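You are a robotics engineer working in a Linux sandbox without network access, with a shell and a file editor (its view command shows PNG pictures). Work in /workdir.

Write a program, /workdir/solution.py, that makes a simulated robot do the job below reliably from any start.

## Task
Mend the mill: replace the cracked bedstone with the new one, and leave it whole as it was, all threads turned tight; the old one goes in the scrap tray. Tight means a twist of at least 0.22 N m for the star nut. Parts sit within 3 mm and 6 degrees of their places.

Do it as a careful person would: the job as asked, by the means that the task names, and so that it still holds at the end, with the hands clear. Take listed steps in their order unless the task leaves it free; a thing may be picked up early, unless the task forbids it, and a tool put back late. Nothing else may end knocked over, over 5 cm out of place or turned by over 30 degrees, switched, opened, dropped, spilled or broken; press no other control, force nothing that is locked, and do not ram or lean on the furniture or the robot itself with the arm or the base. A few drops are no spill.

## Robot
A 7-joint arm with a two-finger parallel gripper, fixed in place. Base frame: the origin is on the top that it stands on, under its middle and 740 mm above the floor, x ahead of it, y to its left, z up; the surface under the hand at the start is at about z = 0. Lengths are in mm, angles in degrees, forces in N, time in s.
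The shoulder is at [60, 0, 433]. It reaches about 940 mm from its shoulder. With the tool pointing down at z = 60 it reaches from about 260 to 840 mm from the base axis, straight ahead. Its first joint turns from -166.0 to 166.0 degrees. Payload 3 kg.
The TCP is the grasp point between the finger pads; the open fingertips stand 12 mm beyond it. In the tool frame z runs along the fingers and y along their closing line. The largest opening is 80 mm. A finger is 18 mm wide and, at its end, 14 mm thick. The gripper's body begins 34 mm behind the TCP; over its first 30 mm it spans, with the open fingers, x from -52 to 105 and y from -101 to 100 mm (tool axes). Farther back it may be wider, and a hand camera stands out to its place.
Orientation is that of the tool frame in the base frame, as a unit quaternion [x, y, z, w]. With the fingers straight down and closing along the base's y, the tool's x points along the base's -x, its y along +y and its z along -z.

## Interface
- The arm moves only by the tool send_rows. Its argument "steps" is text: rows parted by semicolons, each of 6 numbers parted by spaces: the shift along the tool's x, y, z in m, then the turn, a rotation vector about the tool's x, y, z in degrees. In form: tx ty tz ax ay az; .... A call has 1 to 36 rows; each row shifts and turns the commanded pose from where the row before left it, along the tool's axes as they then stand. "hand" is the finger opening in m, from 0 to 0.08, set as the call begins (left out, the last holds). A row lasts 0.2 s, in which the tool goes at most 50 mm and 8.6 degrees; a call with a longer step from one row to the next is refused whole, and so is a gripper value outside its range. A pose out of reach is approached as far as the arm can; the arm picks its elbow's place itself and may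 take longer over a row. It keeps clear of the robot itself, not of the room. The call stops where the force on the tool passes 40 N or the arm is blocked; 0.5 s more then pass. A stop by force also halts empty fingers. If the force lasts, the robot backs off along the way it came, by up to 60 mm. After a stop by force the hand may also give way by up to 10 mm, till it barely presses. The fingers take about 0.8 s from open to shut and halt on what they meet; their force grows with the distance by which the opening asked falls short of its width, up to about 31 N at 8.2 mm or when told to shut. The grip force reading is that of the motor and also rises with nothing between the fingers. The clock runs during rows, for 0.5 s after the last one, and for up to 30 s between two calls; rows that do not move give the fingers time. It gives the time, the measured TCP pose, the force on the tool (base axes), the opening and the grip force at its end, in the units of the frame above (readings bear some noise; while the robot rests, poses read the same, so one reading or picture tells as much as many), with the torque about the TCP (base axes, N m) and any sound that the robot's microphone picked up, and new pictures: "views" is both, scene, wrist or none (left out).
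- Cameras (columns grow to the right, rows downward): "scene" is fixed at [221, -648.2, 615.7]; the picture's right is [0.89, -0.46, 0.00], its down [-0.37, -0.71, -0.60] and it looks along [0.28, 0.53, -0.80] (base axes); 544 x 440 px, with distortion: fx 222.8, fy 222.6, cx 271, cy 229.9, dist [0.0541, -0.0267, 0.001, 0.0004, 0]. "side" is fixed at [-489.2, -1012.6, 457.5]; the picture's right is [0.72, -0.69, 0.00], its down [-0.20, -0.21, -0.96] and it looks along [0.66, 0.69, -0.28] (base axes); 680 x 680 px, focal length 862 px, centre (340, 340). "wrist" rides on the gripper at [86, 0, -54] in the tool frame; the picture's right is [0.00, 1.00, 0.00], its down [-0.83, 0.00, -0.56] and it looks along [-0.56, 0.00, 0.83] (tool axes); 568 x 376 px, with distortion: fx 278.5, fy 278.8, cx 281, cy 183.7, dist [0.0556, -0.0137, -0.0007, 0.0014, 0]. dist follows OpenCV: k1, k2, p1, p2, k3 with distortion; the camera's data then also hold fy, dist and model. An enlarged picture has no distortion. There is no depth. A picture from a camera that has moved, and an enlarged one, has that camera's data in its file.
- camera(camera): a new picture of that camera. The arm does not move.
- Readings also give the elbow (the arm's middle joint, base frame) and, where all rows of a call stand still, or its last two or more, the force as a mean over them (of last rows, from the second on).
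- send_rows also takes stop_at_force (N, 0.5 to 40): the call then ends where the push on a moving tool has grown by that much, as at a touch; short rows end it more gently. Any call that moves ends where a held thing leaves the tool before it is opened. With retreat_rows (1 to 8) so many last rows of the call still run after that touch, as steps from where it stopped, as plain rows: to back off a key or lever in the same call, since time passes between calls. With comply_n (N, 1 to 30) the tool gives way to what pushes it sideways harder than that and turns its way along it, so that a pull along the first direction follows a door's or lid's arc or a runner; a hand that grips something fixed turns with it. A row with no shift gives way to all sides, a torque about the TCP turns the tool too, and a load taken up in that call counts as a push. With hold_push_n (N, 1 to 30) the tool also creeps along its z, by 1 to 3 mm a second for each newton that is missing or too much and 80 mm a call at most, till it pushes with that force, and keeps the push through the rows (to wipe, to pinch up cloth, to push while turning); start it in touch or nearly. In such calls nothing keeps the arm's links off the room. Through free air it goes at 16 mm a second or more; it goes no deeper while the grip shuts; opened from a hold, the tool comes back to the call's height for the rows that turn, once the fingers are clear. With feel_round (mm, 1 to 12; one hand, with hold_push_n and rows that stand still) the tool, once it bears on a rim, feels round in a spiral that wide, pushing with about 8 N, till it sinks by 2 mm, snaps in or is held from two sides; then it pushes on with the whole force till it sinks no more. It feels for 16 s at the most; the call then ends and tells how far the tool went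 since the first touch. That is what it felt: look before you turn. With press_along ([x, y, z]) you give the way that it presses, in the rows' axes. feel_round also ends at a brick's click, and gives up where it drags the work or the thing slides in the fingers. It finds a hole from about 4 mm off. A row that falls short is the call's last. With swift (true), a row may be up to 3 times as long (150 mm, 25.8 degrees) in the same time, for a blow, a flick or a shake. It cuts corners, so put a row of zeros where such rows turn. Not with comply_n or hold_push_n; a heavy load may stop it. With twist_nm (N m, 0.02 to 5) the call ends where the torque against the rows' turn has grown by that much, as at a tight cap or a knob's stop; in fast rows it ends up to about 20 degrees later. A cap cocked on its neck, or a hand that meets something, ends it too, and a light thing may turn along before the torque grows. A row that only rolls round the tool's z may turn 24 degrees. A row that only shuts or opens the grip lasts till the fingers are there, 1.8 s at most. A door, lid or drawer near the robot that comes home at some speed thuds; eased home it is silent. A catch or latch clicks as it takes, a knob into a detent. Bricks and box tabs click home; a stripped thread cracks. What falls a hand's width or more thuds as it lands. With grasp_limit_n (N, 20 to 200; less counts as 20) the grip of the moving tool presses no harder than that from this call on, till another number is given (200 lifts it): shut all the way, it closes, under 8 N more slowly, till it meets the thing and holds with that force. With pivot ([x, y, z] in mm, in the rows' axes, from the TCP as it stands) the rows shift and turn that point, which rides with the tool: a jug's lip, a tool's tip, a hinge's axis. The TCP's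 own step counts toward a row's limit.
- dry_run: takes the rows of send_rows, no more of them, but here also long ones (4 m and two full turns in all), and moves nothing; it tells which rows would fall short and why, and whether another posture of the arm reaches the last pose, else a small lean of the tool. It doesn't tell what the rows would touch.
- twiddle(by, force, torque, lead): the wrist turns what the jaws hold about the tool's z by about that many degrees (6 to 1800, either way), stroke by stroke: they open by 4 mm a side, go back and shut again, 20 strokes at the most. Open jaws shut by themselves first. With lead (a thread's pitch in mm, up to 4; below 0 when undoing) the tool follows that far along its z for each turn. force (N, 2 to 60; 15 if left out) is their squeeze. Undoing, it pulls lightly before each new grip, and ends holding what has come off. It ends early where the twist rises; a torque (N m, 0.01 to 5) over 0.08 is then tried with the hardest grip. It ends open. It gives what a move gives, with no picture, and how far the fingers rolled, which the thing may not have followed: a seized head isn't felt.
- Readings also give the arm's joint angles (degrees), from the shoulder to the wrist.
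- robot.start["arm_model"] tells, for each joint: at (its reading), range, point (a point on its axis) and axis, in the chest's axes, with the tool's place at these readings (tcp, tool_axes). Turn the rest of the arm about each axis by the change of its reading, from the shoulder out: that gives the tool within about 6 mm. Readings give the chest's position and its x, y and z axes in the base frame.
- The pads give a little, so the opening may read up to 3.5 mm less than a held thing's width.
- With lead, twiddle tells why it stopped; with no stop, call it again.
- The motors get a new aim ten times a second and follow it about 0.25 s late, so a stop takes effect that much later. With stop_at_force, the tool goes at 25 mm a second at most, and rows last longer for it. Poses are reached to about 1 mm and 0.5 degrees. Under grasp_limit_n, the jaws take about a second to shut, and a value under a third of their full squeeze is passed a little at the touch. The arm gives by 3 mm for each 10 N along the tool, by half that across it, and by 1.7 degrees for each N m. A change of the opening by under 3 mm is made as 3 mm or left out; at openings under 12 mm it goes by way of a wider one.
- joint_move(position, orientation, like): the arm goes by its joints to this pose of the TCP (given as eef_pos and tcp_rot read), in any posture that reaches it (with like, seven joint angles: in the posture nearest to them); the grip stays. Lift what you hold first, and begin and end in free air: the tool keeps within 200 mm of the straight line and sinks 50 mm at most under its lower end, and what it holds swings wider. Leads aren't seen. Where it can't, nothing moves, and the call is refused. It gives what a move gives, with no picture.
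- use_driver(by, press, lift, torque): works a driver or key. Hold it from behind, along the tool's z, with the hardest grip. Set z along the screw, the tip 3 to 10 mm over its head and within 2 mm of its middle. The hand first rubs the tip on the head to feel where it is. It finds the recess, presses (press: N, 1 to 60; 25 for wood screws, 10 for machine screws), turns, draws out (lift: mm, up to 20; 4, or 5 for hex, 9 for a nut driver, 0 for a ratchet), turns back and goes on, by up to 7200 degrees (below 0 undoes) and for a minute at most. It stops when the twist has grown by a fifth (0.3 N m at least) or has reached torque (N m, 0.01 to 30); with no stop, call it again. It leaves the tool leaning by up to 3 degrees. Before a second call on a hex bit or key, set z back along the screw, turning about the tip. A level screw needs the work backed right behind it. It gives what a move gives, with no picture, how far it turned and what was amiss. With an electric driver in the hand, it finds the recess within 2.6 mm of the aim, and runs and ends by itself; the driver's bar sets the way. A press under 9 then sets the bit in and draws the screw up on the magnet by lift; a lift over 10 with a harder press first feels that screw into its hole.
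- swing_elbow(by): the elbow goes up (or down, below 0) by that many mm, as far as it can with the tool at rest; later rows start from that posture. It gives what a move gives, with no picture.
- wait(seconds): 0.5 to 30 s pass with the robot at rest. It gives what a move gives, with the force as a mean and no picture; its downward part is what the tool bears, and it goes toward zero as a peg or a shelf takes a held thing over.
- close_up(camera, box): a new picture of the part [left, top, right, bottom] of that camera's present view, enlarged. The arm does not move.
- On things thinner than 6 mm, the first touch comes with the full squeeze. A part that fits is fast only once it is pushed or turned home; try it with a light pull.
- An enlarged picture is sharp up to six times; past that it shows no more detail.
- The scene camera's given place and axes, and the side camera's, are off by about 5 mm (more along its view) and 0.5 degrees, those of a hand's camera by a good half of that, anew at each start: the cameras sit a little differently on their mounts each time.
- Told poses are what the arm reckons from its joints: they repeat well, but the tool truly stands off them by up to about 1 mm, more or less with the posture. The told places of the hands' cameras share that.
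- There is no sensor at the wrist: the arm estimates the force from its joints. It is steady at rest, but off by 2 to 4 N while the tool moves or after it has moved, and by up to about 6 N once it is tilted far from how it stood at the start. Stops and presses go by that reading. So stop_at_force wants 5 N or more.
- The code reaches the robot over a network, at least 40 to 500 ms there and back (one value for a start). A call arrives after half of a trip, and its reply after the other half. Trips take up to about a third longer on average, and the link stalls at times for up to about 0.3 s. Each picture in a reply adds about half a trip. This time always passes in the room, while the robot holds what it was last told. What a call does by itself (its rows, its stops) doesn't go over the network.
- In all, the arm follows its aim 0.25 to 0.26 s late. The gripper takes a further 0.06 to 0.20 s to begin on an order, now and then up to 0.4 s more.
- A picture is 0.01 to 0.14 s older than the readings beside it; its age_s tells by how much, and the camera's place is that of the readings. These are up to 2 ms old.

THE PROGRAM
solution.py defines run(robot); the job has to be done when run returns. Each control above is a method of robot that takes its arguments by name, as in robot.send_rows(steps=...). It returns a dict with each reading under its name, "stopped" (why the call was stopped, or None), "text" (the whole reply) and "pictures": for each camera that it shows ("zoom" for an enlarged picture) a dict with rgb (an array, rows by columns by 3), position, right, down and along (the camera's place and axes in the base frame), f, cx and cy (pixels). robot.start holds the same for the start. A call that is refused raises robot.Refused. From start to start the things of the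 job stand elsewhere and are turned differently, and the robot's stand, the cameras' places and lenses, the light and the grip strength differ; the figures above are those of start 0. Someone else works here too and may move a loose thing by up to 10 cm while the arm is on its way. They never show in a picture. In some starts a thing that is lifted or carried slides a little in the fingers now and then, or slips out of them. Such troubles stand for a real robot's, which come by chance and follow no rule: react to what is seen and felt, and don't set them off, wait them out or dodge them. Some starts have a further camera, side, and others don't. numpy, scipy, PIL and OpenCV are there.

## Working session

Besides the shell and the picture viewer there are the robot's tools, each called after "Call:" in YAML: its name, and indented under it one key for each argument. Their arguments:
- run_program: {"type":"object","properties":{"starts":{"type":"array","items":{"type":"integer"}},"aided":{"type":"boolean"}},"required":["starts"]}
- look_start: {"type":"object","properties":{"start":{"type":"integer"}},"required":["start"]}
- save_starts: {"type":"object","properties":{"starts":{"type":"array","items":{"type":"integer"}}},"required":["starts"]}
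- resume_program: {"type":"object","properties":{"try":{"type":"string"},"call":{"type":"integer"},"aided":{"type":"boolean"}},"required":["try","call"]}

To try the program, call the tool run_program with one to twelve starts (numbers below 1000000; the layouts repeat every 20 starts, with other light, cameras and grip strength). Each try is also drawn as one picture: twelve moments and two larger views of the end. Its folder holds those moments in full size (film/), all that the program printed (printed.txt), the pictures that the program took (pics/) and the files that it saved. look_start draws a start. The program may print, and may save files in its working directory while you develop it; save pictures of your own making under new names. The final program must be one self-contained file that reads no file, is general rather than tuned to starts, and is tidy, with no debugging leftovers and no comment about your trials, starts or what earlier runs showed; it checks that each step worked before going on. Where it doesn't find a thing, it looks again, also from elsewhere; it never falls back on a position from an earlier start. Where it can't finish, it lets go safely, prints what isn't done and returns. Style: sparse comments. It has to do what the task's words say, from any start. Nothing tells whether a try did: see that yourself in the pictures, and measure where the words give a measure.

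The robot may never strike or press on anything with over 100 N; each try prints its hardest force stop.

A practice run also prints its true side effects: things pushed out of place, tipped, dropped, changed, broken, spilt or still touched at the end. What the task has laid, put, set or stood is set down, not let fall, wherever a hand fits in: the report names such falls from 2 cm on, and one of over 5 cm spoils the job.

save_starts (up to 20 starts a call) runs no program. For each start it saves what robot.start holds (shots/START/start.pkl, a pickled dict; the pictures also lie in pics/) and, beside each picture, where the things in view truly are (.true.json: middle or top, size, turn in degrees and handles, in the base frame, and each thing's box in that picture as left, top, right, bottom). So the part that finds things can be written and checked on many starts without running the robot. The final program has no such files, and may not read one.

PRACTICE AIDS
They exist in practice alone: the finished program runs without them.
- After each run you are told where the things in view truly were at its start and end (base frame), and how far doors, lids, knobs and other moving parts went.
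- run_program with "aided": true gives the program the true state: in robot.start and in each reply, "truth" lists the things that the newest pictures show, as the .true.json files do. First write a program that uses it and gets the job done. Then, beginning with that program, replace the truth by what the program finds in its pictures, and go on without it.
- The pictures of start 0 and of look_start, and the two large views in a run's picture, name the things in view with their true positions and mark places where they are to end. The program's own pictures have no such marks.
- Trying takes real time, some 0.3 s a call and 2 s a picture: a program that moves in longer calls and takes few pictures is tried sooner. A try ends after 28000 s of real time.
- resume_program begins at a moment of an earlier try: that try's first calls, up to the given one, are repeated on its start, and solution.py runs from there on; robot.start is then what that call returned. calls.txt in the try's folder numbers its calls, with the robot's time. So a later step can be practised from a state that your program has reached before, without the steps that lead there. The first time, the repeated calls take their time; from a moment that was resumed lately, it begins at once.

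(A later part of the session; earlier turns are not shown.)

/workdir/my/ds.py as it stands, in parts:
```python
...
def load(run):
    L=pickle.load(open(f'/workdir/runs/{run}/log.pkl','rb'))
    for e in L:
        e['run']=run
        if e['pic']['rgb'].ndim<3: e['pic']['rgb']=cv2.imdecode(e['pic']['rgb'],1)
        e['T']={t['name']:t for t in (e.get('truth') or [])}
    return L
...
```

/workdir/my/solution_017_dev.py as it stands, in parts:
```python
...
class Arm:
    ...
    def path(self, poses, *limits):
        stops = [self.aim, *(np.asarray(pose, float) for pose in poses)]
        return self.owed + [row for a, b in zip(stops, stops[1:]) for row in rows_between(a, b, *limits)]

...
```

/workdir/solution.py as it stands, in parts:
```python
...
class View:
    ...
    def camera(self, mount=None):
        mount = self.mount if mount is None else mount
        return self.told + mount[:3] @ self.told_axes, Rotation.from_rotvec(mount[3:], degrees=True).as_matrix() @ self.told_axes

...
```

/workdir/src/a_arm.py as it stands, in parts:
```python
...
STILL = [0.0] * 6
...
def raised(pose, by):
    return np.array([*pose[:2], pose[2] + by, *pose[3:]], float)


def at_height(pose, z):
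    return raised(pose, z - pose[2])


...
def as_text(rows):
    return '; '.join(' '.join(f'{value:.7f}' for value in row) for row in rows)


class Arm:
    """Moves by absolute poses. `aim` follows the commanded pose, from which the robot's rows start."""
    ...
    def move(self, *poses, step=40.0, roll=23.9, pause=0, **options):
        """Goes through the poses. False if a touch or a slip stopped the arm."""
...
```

```bash
cd /workdir && cat > my/ev.sh <<'EOF'
#!/bin/sh
# events worth reading in the traces of a run
for f in "$@"; do echo "== $f"; grep -v "^ *PIC" $f/trace.txt | awk '/> (take_off|refit|scrap|tighten|screw_on)/{st=$0; sub(/^ *> /,"",st)} /<!.*(pick|park|put_on|unscrew|tighten|survey|scrap)/&&!/<! (take_off|refit)/||/heard/||/feel_round/||/hold_push/||/passe/||/blocked/||/< [a-z_]* False/||/> find /||/see_on_spindle None/||/see_in_hand None/{l=$0; sub(/^ */,"",l); print st": "substr(l,1,170)}'; done
EOF
chmod +x my/ev.sh; my/ev.sh runs/019_* | cut -c1-210
```

```text
== runs/019_start100
== runs/019_start101
refit star nut: 582s roll,pause,hold_push_n,press_along,feel_round [499.6,157.5,176.7,-0.1,-0.3] e [0.0,0.0,0.0] F [-0.9,-0.8,1.7] Tz 0.1 gap 35.5 j3 21.1 stopped in row 3: it sank and b
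== runs/019_start102
== runs/019_start104
refit runner stone: 397s roll,pause,hold_push_n,press_along,feel_round [450.1,57.5,92.2,-74.3,45.2] e [0.0,0.0,0.0] F [-0.5,2.1,1.8] Tz -0.01 gap 55.5 j3 126.1 stopped in row 3: it sank and 
refit star nut: 532s move [440.0,-132.3,204.1,16.0,-0.3] e [0.0,0.0,0.0] F [-2.5,-0.2,1.5] Tz 0.17 gap 0.0 j3 101.0 stopped in row 5: the held thing left the tool; the commande heard: th
refit star nut: <! put_on Slipped('the star nut slips out of the fingers')
refit star nut: > find star nut
== runs/019_start105
take_off star nut: 150s step,stop_at_force [325.3,-441.4,13.6,-89.7,-0.0] e [0.0,0.0,0.0] F [0.3,2.4,1.5] Tz -0.1 gap 35.6 j3 5.5 stopped in row 5: the force on the tool passed its limit at
refit hopper: < confirm False [302.6,-292.1,86.0,-45.0,0.0,0.0]
refit hopper: < approach False 
refit hopper: > find hopper
== runs/019_start106
refit runner stone: < confirm False [693.4,208.5,20.0,43.7,0.0,0.0]
refit runner stone: < approach False 
refit runner stone: > find runner stone
refit runner stone: < refit False 
== runs/019_start107
take_off collar: <! park Slipped('the collar slips out of the fingers')
take_off collar: > find collar
take_off runner stone: 268s move [680.8,-191.2,108.2,45.1,45.2] e [0.0,0.0,0.0] F [0.5,-1.4,-1.5] Tz -0.03 gap 2.8 j3 17.4 stopped in row 3: the held thing left the tool; the commande heard: th
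take_off runner stone: <! park Slipped('the runner stone slips out of the fingers')
take_off runner stone: > find runner stone
refit collar: 492s step,stop_at_force [510.5,-21.2,15.8,135.3,0.0] e [0.0,0.0,0.0] F [-2.0,-0.2,1.5] Tz 0.17 gap 53.6 j3 0.6 stopped in row 3: the force on the tool passed its limit at
== runs/019_start109
take_off hopper: <! pick Slipped('the hopper slips out of the fingers')
refit runner stone: 393s move [610.4,-36.7,226.3,-0.9,45.0] e [0.0,0.0,0.0] F [1.3,0.9,3.0] Tz 0.03 gap 2.8 j3 9.9 stopped in row 12: the held thing left the tool; the command heard: thud
refit runner stone: <! put_on Slipped('the runner stone slips out of the fingers')
refit runner stone: > find runner stone
== runs/019_start110
== runs/019_start114
== runs/019_start115
take_off collar: 166s move [515.8,-12.8,224.4,-31.8,0.4] e [0.0,0.0,0.0] F [-2.7,-0.1,0.9] Tz 0.1 gap 0.0 j3 18.8 stopped in row 7: the held thing left the tool; the commande heard: thud
take_off collar: <! park Slipped('the collar slips out of the fingers')
take_off collar: > find collar
refit new bedstone: <! pick Trouble('the arm does not reach where it has to go')
== runs/019_start116
take_off star nut: 159s step,stop_at_force [558.7,-474.2,14.8,-45.0,-1.7] e [0.0,0.0,0.0] F [-0.5,-0.6,-0.9] Tz 0.02 gap 35.7 j3 -14.7 stopped in row 8: the arm was blocked (forearm on some
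```

```bash
cd /workdir && c() { grep -v "^ *PIC" runs/019_start$1/trace.txt | grep -B$3 -A$4 -m1 "$2" | sed 's/^ *//; s/stopped in row//' | cut -c1-200; echo; }; c 116 "was blocked" 9 4; c 105 "passed its limit" 5 3; c 107 "passed its limit" 8 5; grep -n "forearm\|limit" runs/019_start116/calls.txt | head
```

```text
150s move [549.7,-468.5,103.0,-45.0,0.0] e [0.2,0.0,0.4] F [-0.5,-0.4,-1.4] Tz 0.1 gap 35.7 j3 -17.1 
> update_hold
> see_in_hand 15
151s views [549.7,-468.5,103.0,-45.0,0.0] e [-0.1,0.4,0.5] F [-0.5,-0.2,-1.5] Tz 0.07 gap 35.7 j3 -17.1 
FIT nut [548.4,-466.9,103.8,-45.0,0.4,-0.2] support 0.69 ERR [-1.6,1.1,0.8] yaw -0.1 true tilt 0
< see_in_hand [1.7,-0.3,-0.4,-0.2] 
< update_hold None Hold([1.7,0.0,-0.3],-0.4,0.0)
153s move [551.1,-469.7,98.1,-45.0,-0.4] e [-0.2,0.2,-0.1] F [-0.6,-0.9,-1.3] Tz 0.04 gap 35.7 j3 -16.9 
156s stop_at_force [551.1,-469.7,19.1,-45.0,-0.4] e [-0.5,0.4,0.3] F [0.2,-0.2,0.5] Tz -0.02 gap 35.7 j3 -15.2 
159s step,stop_at_force [558.7,-474.2,14.8,-45.0,-1.7] e [0.0,0.0,0.0] F [-0.5,-0.6,-0.9] Tz 0.02 gap 35.7 j3 -14.7  8: the arm was blocked (forearm on something 
160s pause,hand [558.7,-474.2,14.8,-45.0,-1.7] e [-0.3,-0.2,0.5] F [-0.2,-0.5,-0.9] Tz -0.07 gap 59.5 j3 -14.6 
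162s step [558.7,-474.2,54.8,-45.0,-1.7] e [-2.1,0.5,-1.4] F [-2.0,-0.5,-0.6] Tz -0.05 gap 59.5 j3 -15.8 
163s move [558.7,-474.2,114.8,-45.0,-1.7] e [-0.6,0.3,-1.1] F [-0.3,-0.5,-1.6] Tz -0.03 gap 59.5 j3 -17.8 
164s views [558.7,-474.2,114.8,-45.0,-1.7] e [-0.4,0.0,-1.1] F [-0.3,-0.4,-1.5] Tz -0.03 gap 59.5 j3 -17.8 

FIT nut [324.4,-439.1,103.4,-90.0,0.4,1.0] support 0.73 ERR [0.4,0.9,0.4] yaw 0.1 true tilt 0
< see_in_hand [1.5,-0.2,-0.4,1.0] 
< update_hold None Hold([0.0,0.0,0.0],0.0,0.0)
145s move [324.7,-441.4,98.1,-90.0,0.0] e [0.1,0.0,0.2] F [-2.1,0.4,1.5] Tz -0.02 gap 35.6 j3 11.6 
148s stop_at_force [324.7,-441.4,19.1,-90.0,0.0] e [0.4,0.0,0.2] F [-2.7,1.2,-1.1] Tz -0.04 gap 35.6 j3 5.8 
150s step,stop_at_force [325.3,-441.4,13.6,-89.7,-0.0] e [0.0,0.0,0.0] F [0.3,2.4,1.5] Tz -0.1 gap 35.6 j3 5.5  5: the force on the tool passed its limit at 
151s pause,hand [325.3,-441.4,13.6,-89.7,-0.0] e [-0.1,-0.1,0.0] F [0.3,2.5,1.8] Tz -0.1 gap 59.6 j3 5.5 
152s step [325.3,-441.4,53.6,-89.7,-0.0] e [-0.3,0.6,-0.1] F [1.1,2.8,0.8] Tz -0.22 gap 59.6 j3 7.6 
153s move [325.3,-441.4,113.6,-89.7,-0.0] e [-0.1,0.3,-0.4] F [-0.6,1.3,0.8] Tz -0.3 gap 59.6 j3 11.5 

484s hand [510.5,-20.1,103.0,135.2,0.0] e [0.4,-0.3,0.1] F [-0.8,1.4,-1.3] Tz 0.24 gap 53.6 j3 5.7 
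486s stop_at_force [510.5,-20.1,48.0,135.2,0.0] e [0.2,-1.1,0.3] F [-0.3,0.9,-0.2] Tz 0.06 gap 53.6 j3 1.9 
487s views [510.5,-20.1,48.0,135.2,0.0] e [0.1,-1.1,0.5] F [-0.2,0.9,-0.3] Tz 0.05 gap 53.6 j3 1.9 
> confirm collar .
FIT collar [510.3,-20.6,13.0,-19.6,0.0,0.0] support 0.86 ERR [0.3,-0.6,-0.0] yaw 43.4 true tilt 180
< confirm True [510.3,-20.6,13.0,-19.6,0.0,0.0]
488s move [510.3,-20.6,43.0,135.2,0.0] e [0.5,-0.6,0.1] F [-0.7,1.3,-0.2] Tz 0.01 gap 53.6 j3 1.7 
490s stop_at_force [510.3,-20.6,19.0,135.2,0.0] e [0.1,-0.4,0.6] F [-1.0,1.2,-1.2] Tz 0.11 gap 53.6 j3 0.6 
492s step,stop_at_force [510.5,-21.2,15.8,135.3,0.0] e [0.0,0.0,0.0] F [-2.0,-0.2,1.5] Tz 0.17 gap 53.6 j3 0.6  3: the force on the tool passed its limit at 
< approach True 
> grasp collar
493s pause,hand [510.5,-21.2,15.8,135.3,0.0] e [-0.1,0.0,0.0] F [-1.1,0.7,-1.3] Tz 0.14 gap 28.2 j3 0.6 
> see_in_hand 3
494s views [510.5,-21.2,15.8,135.3,0.0] e [-0.1,0.0,0.0] F [-1.2,0.7,-1.3] Tz 0.14 gap 28.2 j3 0.6 
```

View /workdir/runs/019_start115/film.png

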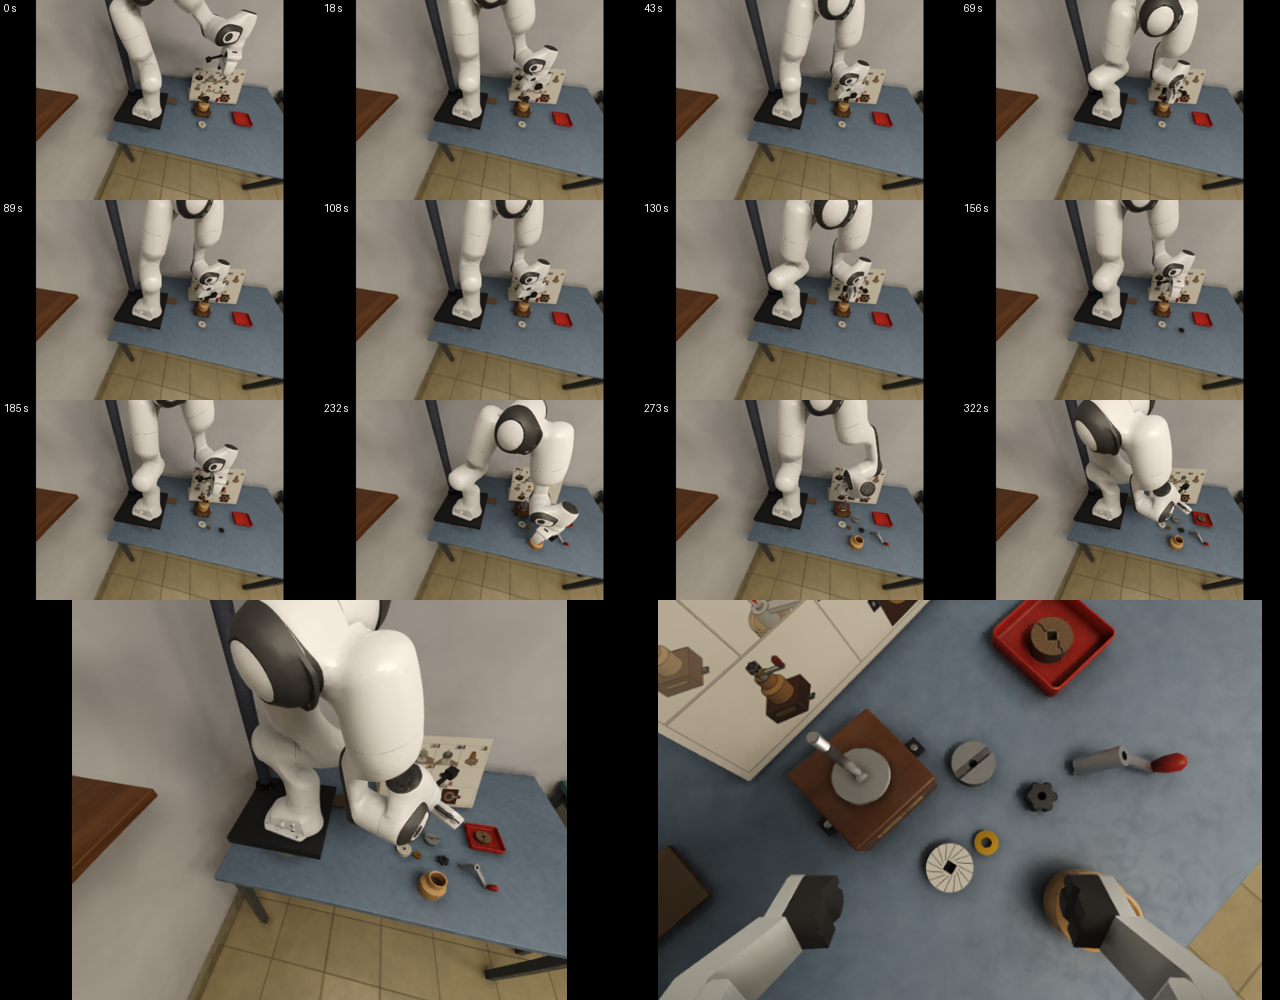

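View /workdir/runs/019_start116/film.png

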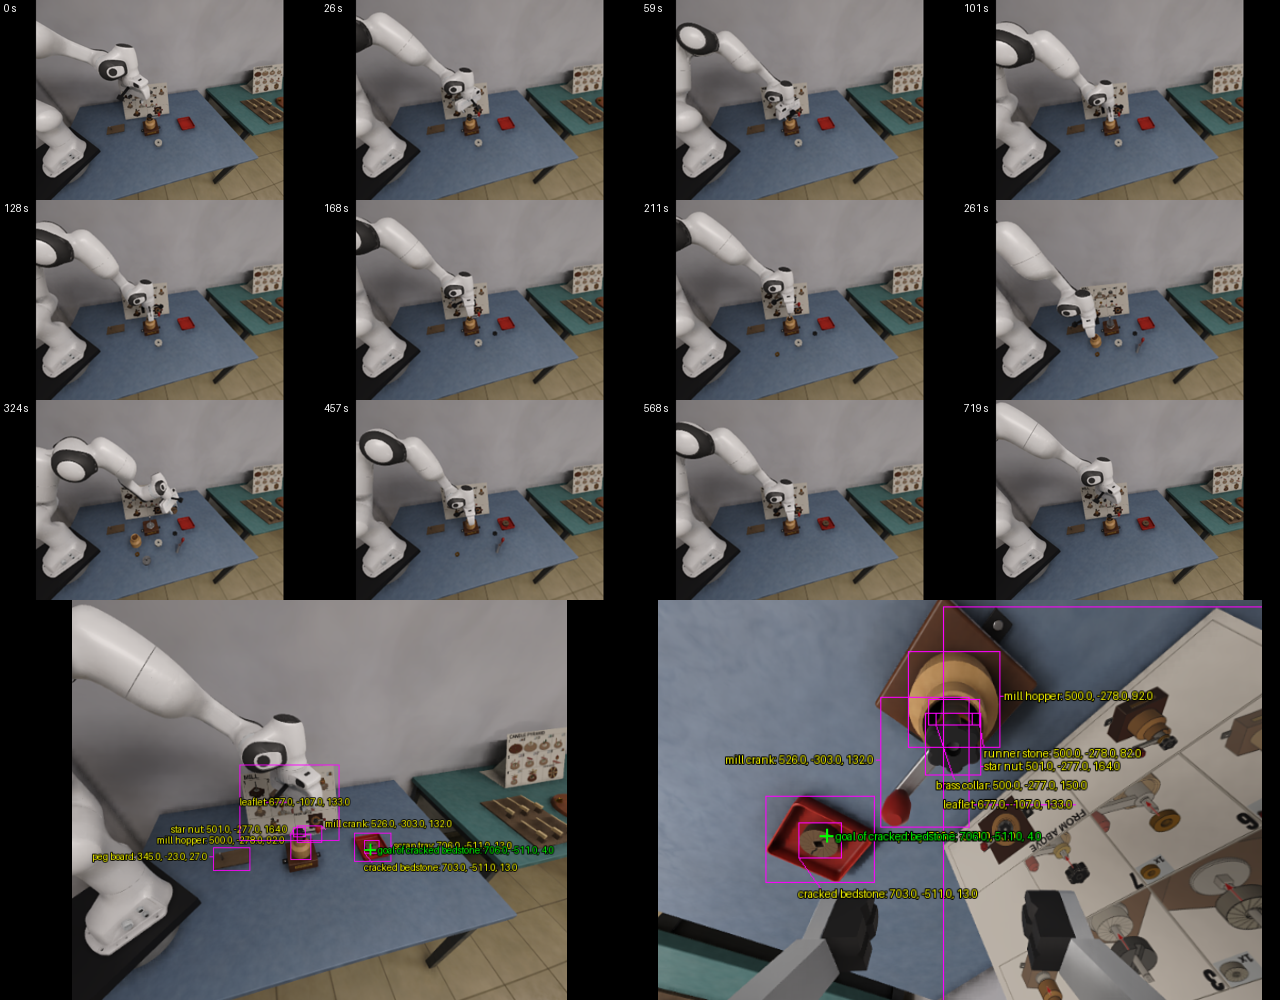

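```bash
cd /workdir && ls runs/019_start116/film; grep -n " 15[0-9]\.[0-9] s" runs/019_start116/calls.txt; for s in 100 101 102 104 105 106 107 109 110 114 115 116; do grep -o "j3 [-0-9.]*" runs/019_start$s/trace.txt | awk -v s=$s '{v=$2; if(v>M)M=v; if(v<m)m=v} END{print s,m,M}'; done | paste - - - -
```

```text
00_0s.png
01_26s.png
02_59s.png
03_101s.png
04_128s.png
05_168s.png
06_211s.png
07_261s.png
08_324s.png
09_457s.png
10_568s.png
11_719s.png
73:73 150.4 s send_rows
74:74 151.4 s send_rows
75:75 152.6 s send_rows
76:76 156.4 s send_rows
77:77 158.9 s send_rows
100 -52.5 71.1	101 -32.2 53.1	102 -9.8 61.6	104 -6.3 152.6
105 -8.0 68.8	106 -15.9 59.4	107 -24.0 63.0	109 -21.5 58.9
110 -36.2 62.5	114 -46.6 61.4	115 -15.3 53.7	116 -52.8 21.2
```

```bash
cd /workdir && cp solution.py my/solution_019_dev.py && cat src/a_arm.py > solution.py && cat >> solution.py <<'EOF'


def run(robot):
    arm = Arm(robot)
    r = robot.start
    print(r['joint angles'], r['elbow'], r['eef_pos'])
    def shot(n):
        for cam in ('scene', 'side'):
            try:
                p = robot.camera(camera=cam)['pictures'][cam]
            except robot.Refused:
                continue
            d = np.array([520, -370, 170.]) - p['position']
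            u, v = p['cx'] + p['f'] * d @ p['right'] / (d @ p['along']), p['cy'] + p['f'] * d @ p['down'] / (d @ p['along'])
            h = p['f'] * 220 / (d @ p['along'])
            z = robot.close_up(camera=cam, box=[int(u - h), int(v - h), int(u + h), int(v + h)])['pictures']['zoom']
            cv2.imwrite(f'z{n}_{cam}.png', np.asarray(z['rgb'])[..., ::-1])
    shot(0)
    for k in range(5):
        arm.move(raised(arm.aim, -1.5), pause=2)
        print(arm.reply['eef_pos'], arm.reply['wrist_force'], arm.reply['stopped'])
        if arm.reply['stopped']: break
    print(arm.reply['joint angles'])
EOF
python - <<'EOF'
import pickle
s=pickle.load(open('/workdir/shots/16/start.pkl','rb')); print(s['arm_model'])
EOF
```

```text
{'at': [1.48, -39.62, -19.92, 156.6, -14.21, 62.0, -7.25], 'range': [[-164.0, 164.0], [-99.0, 99.0], [-164.0, 164.0], [6.0, 174.0], [-164.0, 164.0], [-33.0, 179.0], [-209.0, 119.0]], 'point': [[60.0, 0.0, 0.0], [60.0, 0.0, 0.0], [-141.5, -5.2, 243.4], [-81.0, -31.8, 292.9], [290.0, -99.9, 183.5], [290.0, -99.9, 183.5], [377.4, -111.2, 76.6]], 'axis': [[0.0, 0.0, 1.0], [-0.0258, 0.9997, 0.0], [-0.6375, -0.0165, 0.7703], [0.2381, 0.9466, 0.2173], [0.8761, -0.1127, -0.4688], [0.1278, 0.9918, 0.0005], [0.0008, 0.0004, -1.0]], 'slides': [False, False, False, False, False, False, False], 'tcp': [377.5, -111.1, -23.4], 'tool_axes': [[-1.0, 0.0016, -0.0008], [0.0016, 1.0, 0.0004], [0.0008, 0.0004, -1.0]]}
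```

Call:
resume_program:
  try: "019_start116"
  call: 76

```text
start 116: the program ran to its end; ended at 165 s after 9 calls; force stops 0; side effects: pm nut is still touched; pm crank is still touched; picture: runs/020_start116/film.png
truly, at the start (base frame, mm): new bedstone middle [421.0, -404.0, 9.0], turned -120.0 degrees; runner stone middle [501.0, -277.0, 81.0], turned -45.0 degrees; mill hopper middle [501.0, -277.0, 92.0], turned -45.0 degrees; mill crank middle [526.0, -303.0, 132.0], turned -45.0 degrees; brass collar middle [501.0, -277.0, 150.0], turned -45.0 degrees; star nut middle [501.0, -277.0, 164.0], turned -45.0 degrees; scrap tray top [706.0, -511.0, 4.0], turned -45.0 degrees; leaflet middle [677.0, -107.0, 133.0], turned -48.0 degrees; peg board middle [345.0, -23.0, 27.0], turned -45.0 degrees
truly, at the end (base frame, mm): new bedstone middle [421.0, -404.0, 9.0], turned -120.0 degrees; mill hopper middle [501.0, -277.0, 92.0], turned -45.0 degrees; mill crank middle [527.0, -303.0, 131.0], turned -45.0 degrees; brass collar middle [501.0, -278.0, 151.0], turned -45.0 degrees; star nut middle [553.0, -470.0, 13.0], turned 15.0 degrees; scrap tray top [706.0, -511.0, 4.0], turned -45.0 degrees; scrap tray middle [706.0, -511.0, 13.0], turned -45.0 degrees; leaflet middle [677.0, -107.0, 133.0], turned -48.0 degrees
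[-29.9, 63.7, -15.2, 85.6, 24.8, 33.6, -12.8] [325.0, -178.0, 502.0] [550.8, -469.3, 19.4]
[550.8, -469.5, 17.8] [-0.2, -0.1, 0.4] None
[550.6, -469.5, 16.8] [-0.3, 0.0, -0.1] None
[551.5, -469.5, 16.2] [-0.6, 0.0, -0.1] None
[552.2, -470.2, 15.8] [-0.5, 0.2, -0.3] None
[553.1, -470.7, 15.8] [-0.7, 0.3, -0.4] None
[-30.1, 64.5, -14.9, 84.6, 24.9, 33.3, -12.7]
```

```bash
cd /workdir && cp my/solution_019_dev.py solution.py; ls runs/020_start116; cat > my/fk.py <<'EOF'
import pickle,numpy as np
from scipy.spatial.transform import Rotation as R
M=pickle.load(open('/workdir/shots/16/start.pkl','rb'))['arm_model']
def fk(q):
    P=np.array(M['point']+[M['tcp']],float); A=np.array(M['axis'],float); T=np.array(M['tool_axes'],float)
    for k in range(7):
        r=R.from_rotvec(A[k]/np.linalg.norm(A[k])*np.radians(q[k]-M['at'][k]))
        P[k+1:]=r.apply(P[k+1:]-P[k])+P[k]; A[k+1:]=r.apply(A[k+1:]) if k<6 else A[k+1:]; T=r.apply(T)
    return P+[0,0,433],A,T
if __name__=='__main__':
    P,A,T=fk([-30.1, 64.5, -14.9, 84.6, 24.9, 33.3, -12.7]); print(P.round(),A.round(2))
    knob=np.array([553.3,-329.3,178]); d=knob-P[4]; print('knob from wrist: along j5',d@A[4],'j6',d@A[5],'third',d@np.cross(A[4],A[5]))
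    print(np.linalg.norm(P[3]-P[1]),np.linalg.norm(P[4]-P[3]))
EOF
python my/fk.py; python - <<'EOF'
import cv2,glob,numpy as np
f=sorted(glob.glob('/workdir/runs/020_start116/z0_*.png')); I=[cv2.resize(cv2.imread(x),(520,520)) for x in f]; cv2.imwrite('/workdir/my/t.png',np.hstack(I))
EOF
```

```text
calls.txt
film
film.png
pics
printed.txt
solution.py
z0_scene.png
z0_side.png
[[  60.    0.  433.]
 [  60.    0.  433.]
 [ 307. -143.  569.]
 [ 326. -179.  497.]
 [ 505. -394.  221.]
 [ 505. -394.  221.]
 [ 553. -469.  116.]
 [ 554. -470.   16.]] [[ 0.    0.    1.  ]
 [ 0.5   0.87  0.  ]
 [ 0.78 -0.45  0.43]
 [ 0.58  0.78 -0.23]
 [ 0.3  -0.47 -0.83]
 [ 0.84  0.54  0.  ]
 [ 0.01 -0.01 -1.  ]]
knob from wrist: along j5 20.263613370543794 j6 75.26930817309768 third -47.8814032659675
326.6231077670983 392.7428802664665
```

View /workdir/my/t.png

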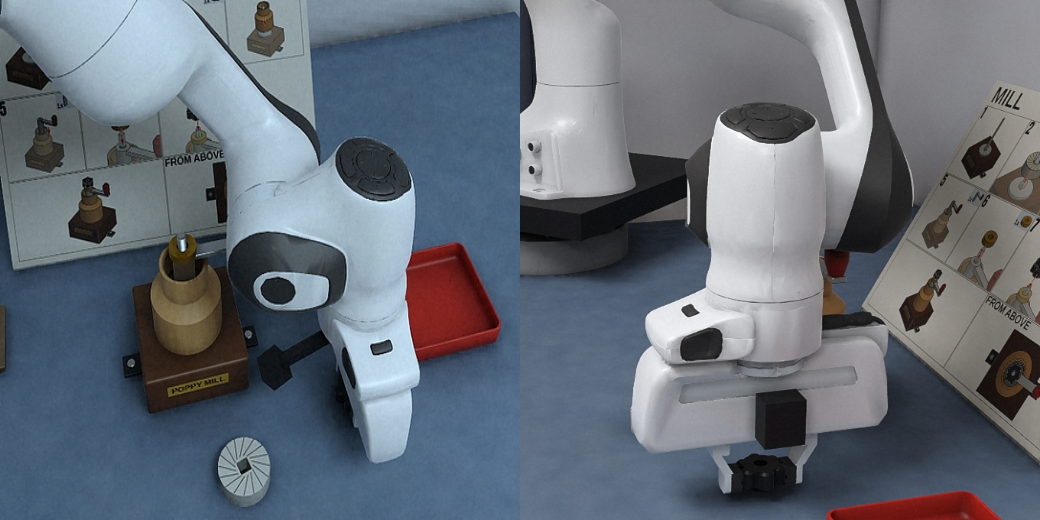

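```bash
cd /workdir
python - <<'EOF'
import sys; sys.path.insert(0,'my'); import ds
for r in ('104','107','109'):
    L=ds.load('019_start'+r)
    for n in ('mill hopper','brass collar'):
        out=[];last=None
        for i,e in enumerate(L):
            t=e['T'].get(n)
            if t and t['yaw']!=last: out.append(f"{i}{e['tag'][:8]}:{t['yaw']:.0f}"); last=t['yaw']
        print(r,n,' '.join(out))
EOF
awk '/> take_off hopper/,/< take_off/' runs/019_start104/trace.txt | grep "FIT\|< grasp\|< update\|stop_at\|pause" | sed 's/^ *//' | cut -c1-150;  awk '/> refit hopper/,/< refit/' runs/019_start104/trace.txt | grep "FIT\|< grasp\|< update\|stop_at\|pause" | sed 's/^ *//' | cut -c1-150
```

```text
104 mill hopper 0sweep:0 18see_in_h:-90 19set_down:-94 36see_in_h:-95 37see_in_h:-9 38see_on_s:-10
104 brass collar 0sweep:0 12see_in_h:-39 45see_in_h:6 46see_on_s:7 54see_on_s:6
107 mill hopper 0sweep:0 17see_in_h:-50 35see_in_h:-5
107 brass collar 0sweep:0 12look_dow:117 42see_in_h:118 43see_in_h:3
109 mill hopper 0sweep:0 20see_in_h:-45 42see_in_h:5
109 brass collar 0sweep:0 12see_in_h:-45 50see_in_h:0 56see_on_s:-1
FIT hopper [450.2,57.8,135.1,0.2,0.0,0.0] support 0.83 ERR [0.2,-0.2,-0.9] yaw 0.2 true tilt 0
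226s stop_at_force [450.3,57.9,142.0,0.2,0.0] e [0.4,0.9,0.1] F [0.0,0.4,3.4] Tz 0.43 gap 77.5 j3 28.0 
227s step,stop_at_force [450.3,57.9,136.0,0.2,0.0] e [0.2,0.6,-0.1] F [-0.6,2.0,3.3] Tz 0.47 gap 77.5 j3 26.0 
229s pause,hand [450.3,57.9,136.0,0.2,0.0] e [0.2,0.6,-0.1] F [-1.0,2.0,3.5] Tz 0.42 gap 53.6 j3 26.0 
< grasp None Hold([0.2,-0.0,-0.1],0.0,-0.0)
230s stop_at_force [450.3,57.9,148.0,0.2,0.0] e [0.2,1.3,0.0] F [-1.4,0.7,1.8] Tz 0.14 gap 53.6 j3 29.8 
FIT hopper [530.8,-251.3,175.7,-89.8,-0.2,-0.0] support 0.71 ERR [-0.2,-0.5,-0.3] yaw 0.2 true tilt 0
< update_hold None Hold([0.2,0.0,-0.1],0.0,-0.0)
242s stop_at_force [531.2,-251.8,91.2,-89.8,0.0] e [-1.1,0.4,0.1] F [-0.3,0.1,1.1] Tz 0.25 gap 53.6 j3 20.2 
244s step,stop_at_force [531.2,-251.8,86.2,-89.8,0.0] e [0.5,0.5,0.0] F [-1.1,0.3,0.5] Tz 0.3 gap 53.2 j3 19.7 stopped in row 4: the force on the tool
246s pause,hand [531.2,-251.8,86.2,-89.8,0.0] e [-0.3,0.7,-0.1] F [-0.1,-0.4,1.7] Tz 0.19 gap 77.1 j3 19.6 
FIT hopper [531.0,-250.6,86.0,-89.8,0.0,0.0] support 0.83 ERR [0.0,-0.6,0.0] yaw 4.2 true tilt 0
414s stop_at_force [531.0,-250.6,121.0,-89.8,0.0] e [-0.9,-0.4,-0.7] F [-1.2,1.9,2.5] Tz 0.42 gap 79.4 j3 33.3 
FIT hopper [530.6,-250.4,86.0,-89.8,0.0,0.0] support 0.84 ERR [-0.4,-0.4,0.0] yaw 4.2 true tilt 0
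417s stop_at_force [530.6,-250.4,92.0,-89.8,0.0] e [-1.0,-0.6,-0.1] F [-0.2,1.5,2.0] Tz 0.43 gap 79.4 j3 30.6 
418s step,stop_at_force [530.6,-250.4,86.0,-89.8,0.0] e [-0.6,-0.7,0.1] F [-2.7,0.8,1.9] Tz 0.27 gap 79.4 j3 29.8 
420s pause,hand [530.6,-250.4,86.0,-89.8,0.0] e [-0.5,-0.7,0.0] F [-2.7,0.8,1.7] Tz 0.31 gap 53.2 j3 29.8 
FIT hopper [530.0,-250.8,84.2,-89.8,-0.3,0.0] support 0.74 ERR [0.0,-1.1,-1.8] yaw 5.2 true tilt 0
< grasp None Hold([0.7,0.0,0.1],0.0,0.0)
422s stop_at_force [530.6,-250.4,98.0,-89.8,0.0] e [-0.9,-0.6,-0.1] F [-1.9,0.5,-0.9] Tz 0.3 gap 53.2 j3 31.0 
FIT hopper [450.1,57.5,277.1,0.2,-0.0,0.0] support 0.74 ERR [0.1,-0.5,-2.9] yaw 9.2 true tilt 0
< update_hold None Hold([0.7,0.0,0.1],0.0,0.0)
435s stop_at_force [451.0,57.9,142.1,0.2,0.0] e [-0.1,-0.6,0.4] F [-2.2,0.7,2.0] Tz 0.32 gap 52.8 j3 39.9 
437s step,stop_at_force [451.0,57.9,135.6,0.2,0.0] e [0.2,0.1,0.0] F [0.4,-2.0,4.4] Tz 0.37 gap 52.4 j3 37.6 stopped in row 5: the force on the tool c
438s pause,hand [451.0,57.9,135.6,0.2,0.0] e [0.0,-0.7,-0.2] F [-0.2,-0.4,2.7] Tz 0.26 gap 77.5 j3 37.6 
FIT hopper [450.2,57.3,135.5,0.2,0.0,0.0] support 0.83 ERR [0.2,-0.7,-0.5] yaw 10.2 true tilt 0
```

View /workdir/runs/019_start104/film.png

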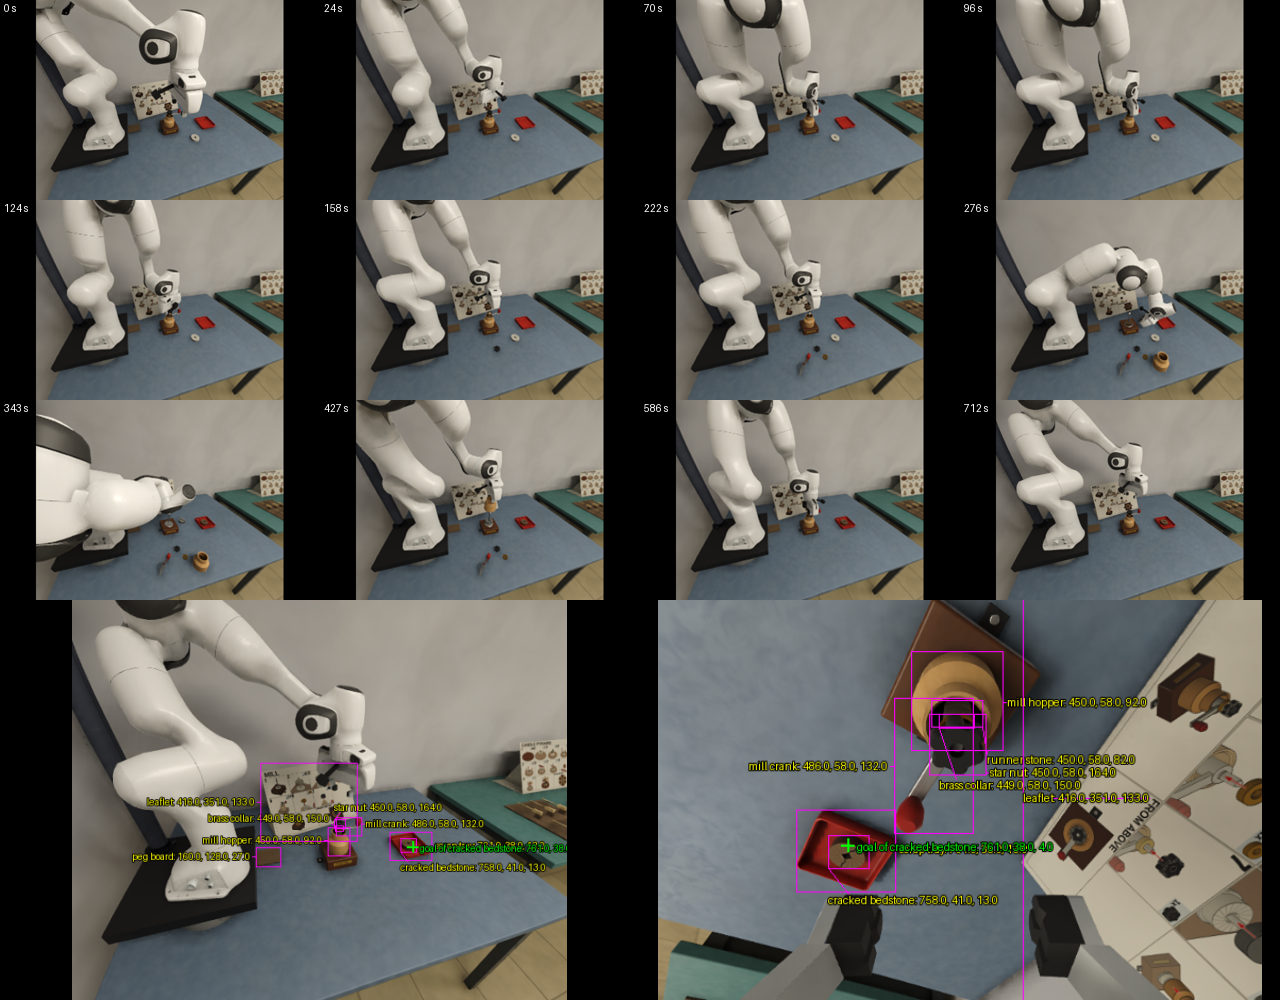

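```bash
cd /workdir && grep " j3 \|> refit\|> scrap\|> pick" runs/019_start104/trace.txt | awk '/^ *[0-9]+s/{t=$1+0; if(t<285||t>415) next; for(i=1;i<=NF;i++) if($i=="j3") j=$(i+1); if((j-l>6||l-j>6)) print $1,$2,$3,j; l=j; next} t>280&&t<415{print $2,$3}' | cut -c1-90; grep -c swing runs/019_start104/calls.txt; grep swing runs/019_start104/calls.txt | tr '\n' ' '; grep -o "^[0-9]* [0-9.]* s [a-z_]*" runs/019_start104/calls.txt | awk '{print $4}' | sort | uniq -c
```

```text
286s hand [450.3,57.9,225.0,-89.8,45.0] 9.0
302s move [749.0,37.6,225.0,135.3,33.0] 14.7
refit new
pick new
320s hand [600.9,-83.9,225.0,210.2,45.0] 54.4
321s hand [600.9,-83.9,110.0,210.2,45.0] 47.1
343s move [450.3,58.0,225.0,-89.7,45.0] 74.8
354s stop_at_force [450.3,58.0,81.8,-89.7,45.0] 47.9
359s step [450.3,58.0,225.0,-89.7,45.0] 78.4
361s move [450.3,57.9,225.0,-89.8,0.0] 115.5
refit runner
pick runner
366s hand [590.2,109.3,225.0,-29.8,45.0] 134.9
382s move [450.3,57.8,225.0,-74.4,45.0] 104.0
387s stop_at_force [450.3,57.8,156.7,-74.5,45.0] 117.0
397s roll,pause,hold_push_n,press_along,feel_round [450.1,57.5,92.2,-74.3,45.2] 126.1
402s step [450.1,57.5,225.0,-74.3,45.2] 103.6
404s move [450.3,57.9,225.0,-89.8,0.0] 92.4
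refit hopper
pick hopper
410s hand [531.0,-250.6,225.0,-89.8,0.0] 48.2
411s hand [531.0,-250.6,176.0,-89.8,0.0] 40.3
414s stop_at_force [531.0,-250.6,121.0,-89.8,0.0] 33.3
15
82 155.3 s swing_elbow 104 185.0 s swing_elbow 126 216.8 s swing_elbow 148 249.5 s swing_elbow 170 279.9 s swing_elbow 212 348.1 s swing_elbow 220 363.0 s swing_elbow 246 407.3 s swing_elbow 270 442.9 s swing_elbow 294 478.6 s swing_elbow 297 481.9 s swing_elbow 314 504.2 s swing_elbow 322 513.9 s swing_elbow 342 539.8 s swing_elbow 360 563.8 s swing_elbow      31 dry_run
    373 send_rows
     15 swing_elbow
      1 twiddle
```

```bash
cd /workdir && sed -n 196,214p runs/019_start104/calls.txt | tr '\n' ' '; cat src/a_arm.py > solution.py && cat >> solution.py <<'EOF'


def run(robot):
    arm = Arm(robot)
    def rep(tag):
        r = arm.reply
        print(tag, np.round(arm.aim), r['joint angles'], r['elbow'])
    rep('start')
    for pose in ([600.9, -83.9, 225, 210.2, 45], [520, -20, 225, 60, 45], [450.3, 58, 225, -89.7, 45]):
        arm.move(pose); rep('move')
    arm.reply = robot.swing_elbow(by=150); rep('swing'); print(arm.reply['text'][:200])
    arm.reply = robot.swing_elbow(by=150); rep('swing')
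    arm.move([450.3, 58, 225, -89.7, 0]); rep('upright')
    arm.reply = robot.swing_elbow(by=150); rep('swing')
    arm.move([590, 109, 225, -30, 45]); rep('move')
    for p in ([449.5, 14.9, 20, 225, 45], [449.5, 14.9, 20, 200, 45], [449.5, 14.9, 20, 150, 45], [500, 14.9, 20, 180, 45], [400, 14.9, 20, 180, 45]):
        print(p, robot.dry_run(steps=as_text(arm.path([at_height(np.array(p, float), 225), p], 400, 45, 45) + [STILL]))['text'][:230])
EOF
```

```text
196 320.9 s send_rows 197 323.7 s send_rows 198 324.5 s send_rows 199 325.6 s send_rows 200 327.1 s send_rows 201 328.3 s send_rows 202 330.0 s send_rows 203 330.8 s send_rows 204 332.0 s send_rows 205 333.4 s send_rows 206 333.5 s dry_run 207 341.3 s send_rows 208 343.4 s send_rows 209 344.2 s send_rows 210 345.0 s send_rows 211 346.0 s send_rows 212 348.1 s swing_elbow 213 349.1 s send_rows 214 354.4 s send_rows 
```

Call:
resume_program:
  try: "019_start104"
  call: 204

```text
start 104: the program ran to its end; ended at 352 s after 13 calls; force stops 0; side effects: pm bed is still touched; picture: runs/021_start104/film.png
truly, at the start (base frame, mm): new bedstone middle [600.0, -84.0, 9.0], turned 120.0 degrees; mill hopper middle [450.0, 58.0, 92.0], turned 0.0 degrees; mill crank middle [487.0, 58.0, 132.0], turned 0.0 degrees; brass collar middle [450.0, 58.0, 150.0], turned 0.0 degrees; star nut middle [450.0, 58.0, 164.0], turned 0.0 degrees; scrap tray top [760.0, 38.0, 4.0], turned 0.0 degrees
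truly, at the end (base frame, mm): new bedstone middle [588.0, 109.0, 211.0], turned -120.0 degrees; runner stone middle [590.0, 110.0, 9.0], turned 45.0 degrees; mill hopper middle [531.0, -250.0, 42.0], turned -94.0 degrees; mill crank middle [336.0, -206.0, 20.0], turned 45.0 degrees; brass collar middle [470.0, -190.0, 4.0], turned -39.0 degrees; star nut middle [441.0, -132.0, 10.0], turned 15.0 degrees; cracked bedstone middle [758.0, 41.0, 13.0], turned -135.0 degrees; scrap tray top [761.0, 38.0, 4.0], turned 0.0 degrees; scrap tray middle [761.0, 38.0, 13.0], turned 0.0 degrees; leaflet middle [416.0, 351.0, 133.0], turned 11.0 degrees
start [600. -84.  32. 210.  45.] [-73.8, 81.7, 44.9, 104.7, -148.9, -0.9, -125.2] [206.0, -292.0, 421.0]
move [601. -84. 225. 210.  45.] [-73.2, 47.9, 48.7, 118.6, -134.7, -12.0, -114.6] [196.9, -241.8, 604.0]
move [520. -20. 225.  60.  45.] [-57.5, 65.1, 78.5, 119.3, -75.8, 113.4, -4.6] [286.1, -204.0, 550.8]
move [450.  58. 225. -90.  45.] [-100.7, 65.4, 74.7, 153.1, -39.7, 35.6, 102.6] [82.9, -306.1, 545.1]
swing [450.  58. 225. -90.  45.] [-90.7, 32.5, 79.5, 154.5, 24.6, 30.9, 56.7] [138.9, -183.0, 691.0]
clock: 344.9
eef_pos: [450.0, 57.0, 225.8]
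tcp_rot: [0.65, 0.655, 0.272, -0.272]
wrist_force: [0.5, -0.6, -0.2]
wrist_torque: [0.14, -0.01, 0.14]
finger_gap: 55.1
finger_force: 31.9
joint angles: [-90
swing [450.  58. 225. -90.  45.] [-62.9, 9.3, 56.5, 150.9, 56.4, 46.4, 34.9] [165.1, -53.9, 738.1]
upright [450.  58. 225. -90.   0.] [-56.7, -3.4, 66.6, 157.6, 7.8, 23.8, 92.4] [131.1, 29.9, 750.1]
swing [450.  58. 225. -90.   0.] [-56.6, -3.4, 66.5, 157.5, 8.0, 23.8, 92.3] [131.1, 29.9, 750.1]
move [590. 109. 225. -30.  45.] [-38.9, 51.7, 51.3, 97.5, -9.3, 83.2, 46.2] [318.0, -126.2, 588.1]
[449.5, 14.9, 20, 225, 45] every row is in reach
[449.5, 14.9, 20, 200, 45] would fall short: row 7, 8 (row 7: joint 2, 5 at its end (1 is at the shoulder); short by 32.0 mm and 1.0 degrees; another posture of the arm reaches the last pose)
[449.5, 14.9, 20, 150, 45] every row is in reach
[500, 14.9, 20, 180, 45] would fall short: row 6, 7 (row 6: joint 5 at its end (1 is at the shoulder); short by 96.0 mm and 0.0 degrees; no clear posture reaches the last pose from here; it does with the tool turned by [11.0, 0.0, 11.0] degrees about the 
[400, 14.9, 20, 180, 45] would fall short: row 6, 7 (row 6: the arm would meet the robot's body; short by 205.0 mm and 2.0 degrees; no clear posture reaches the last pose from here; it does with the tool turned by [11.0, 0.0, 11.0] degrees about the base
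```

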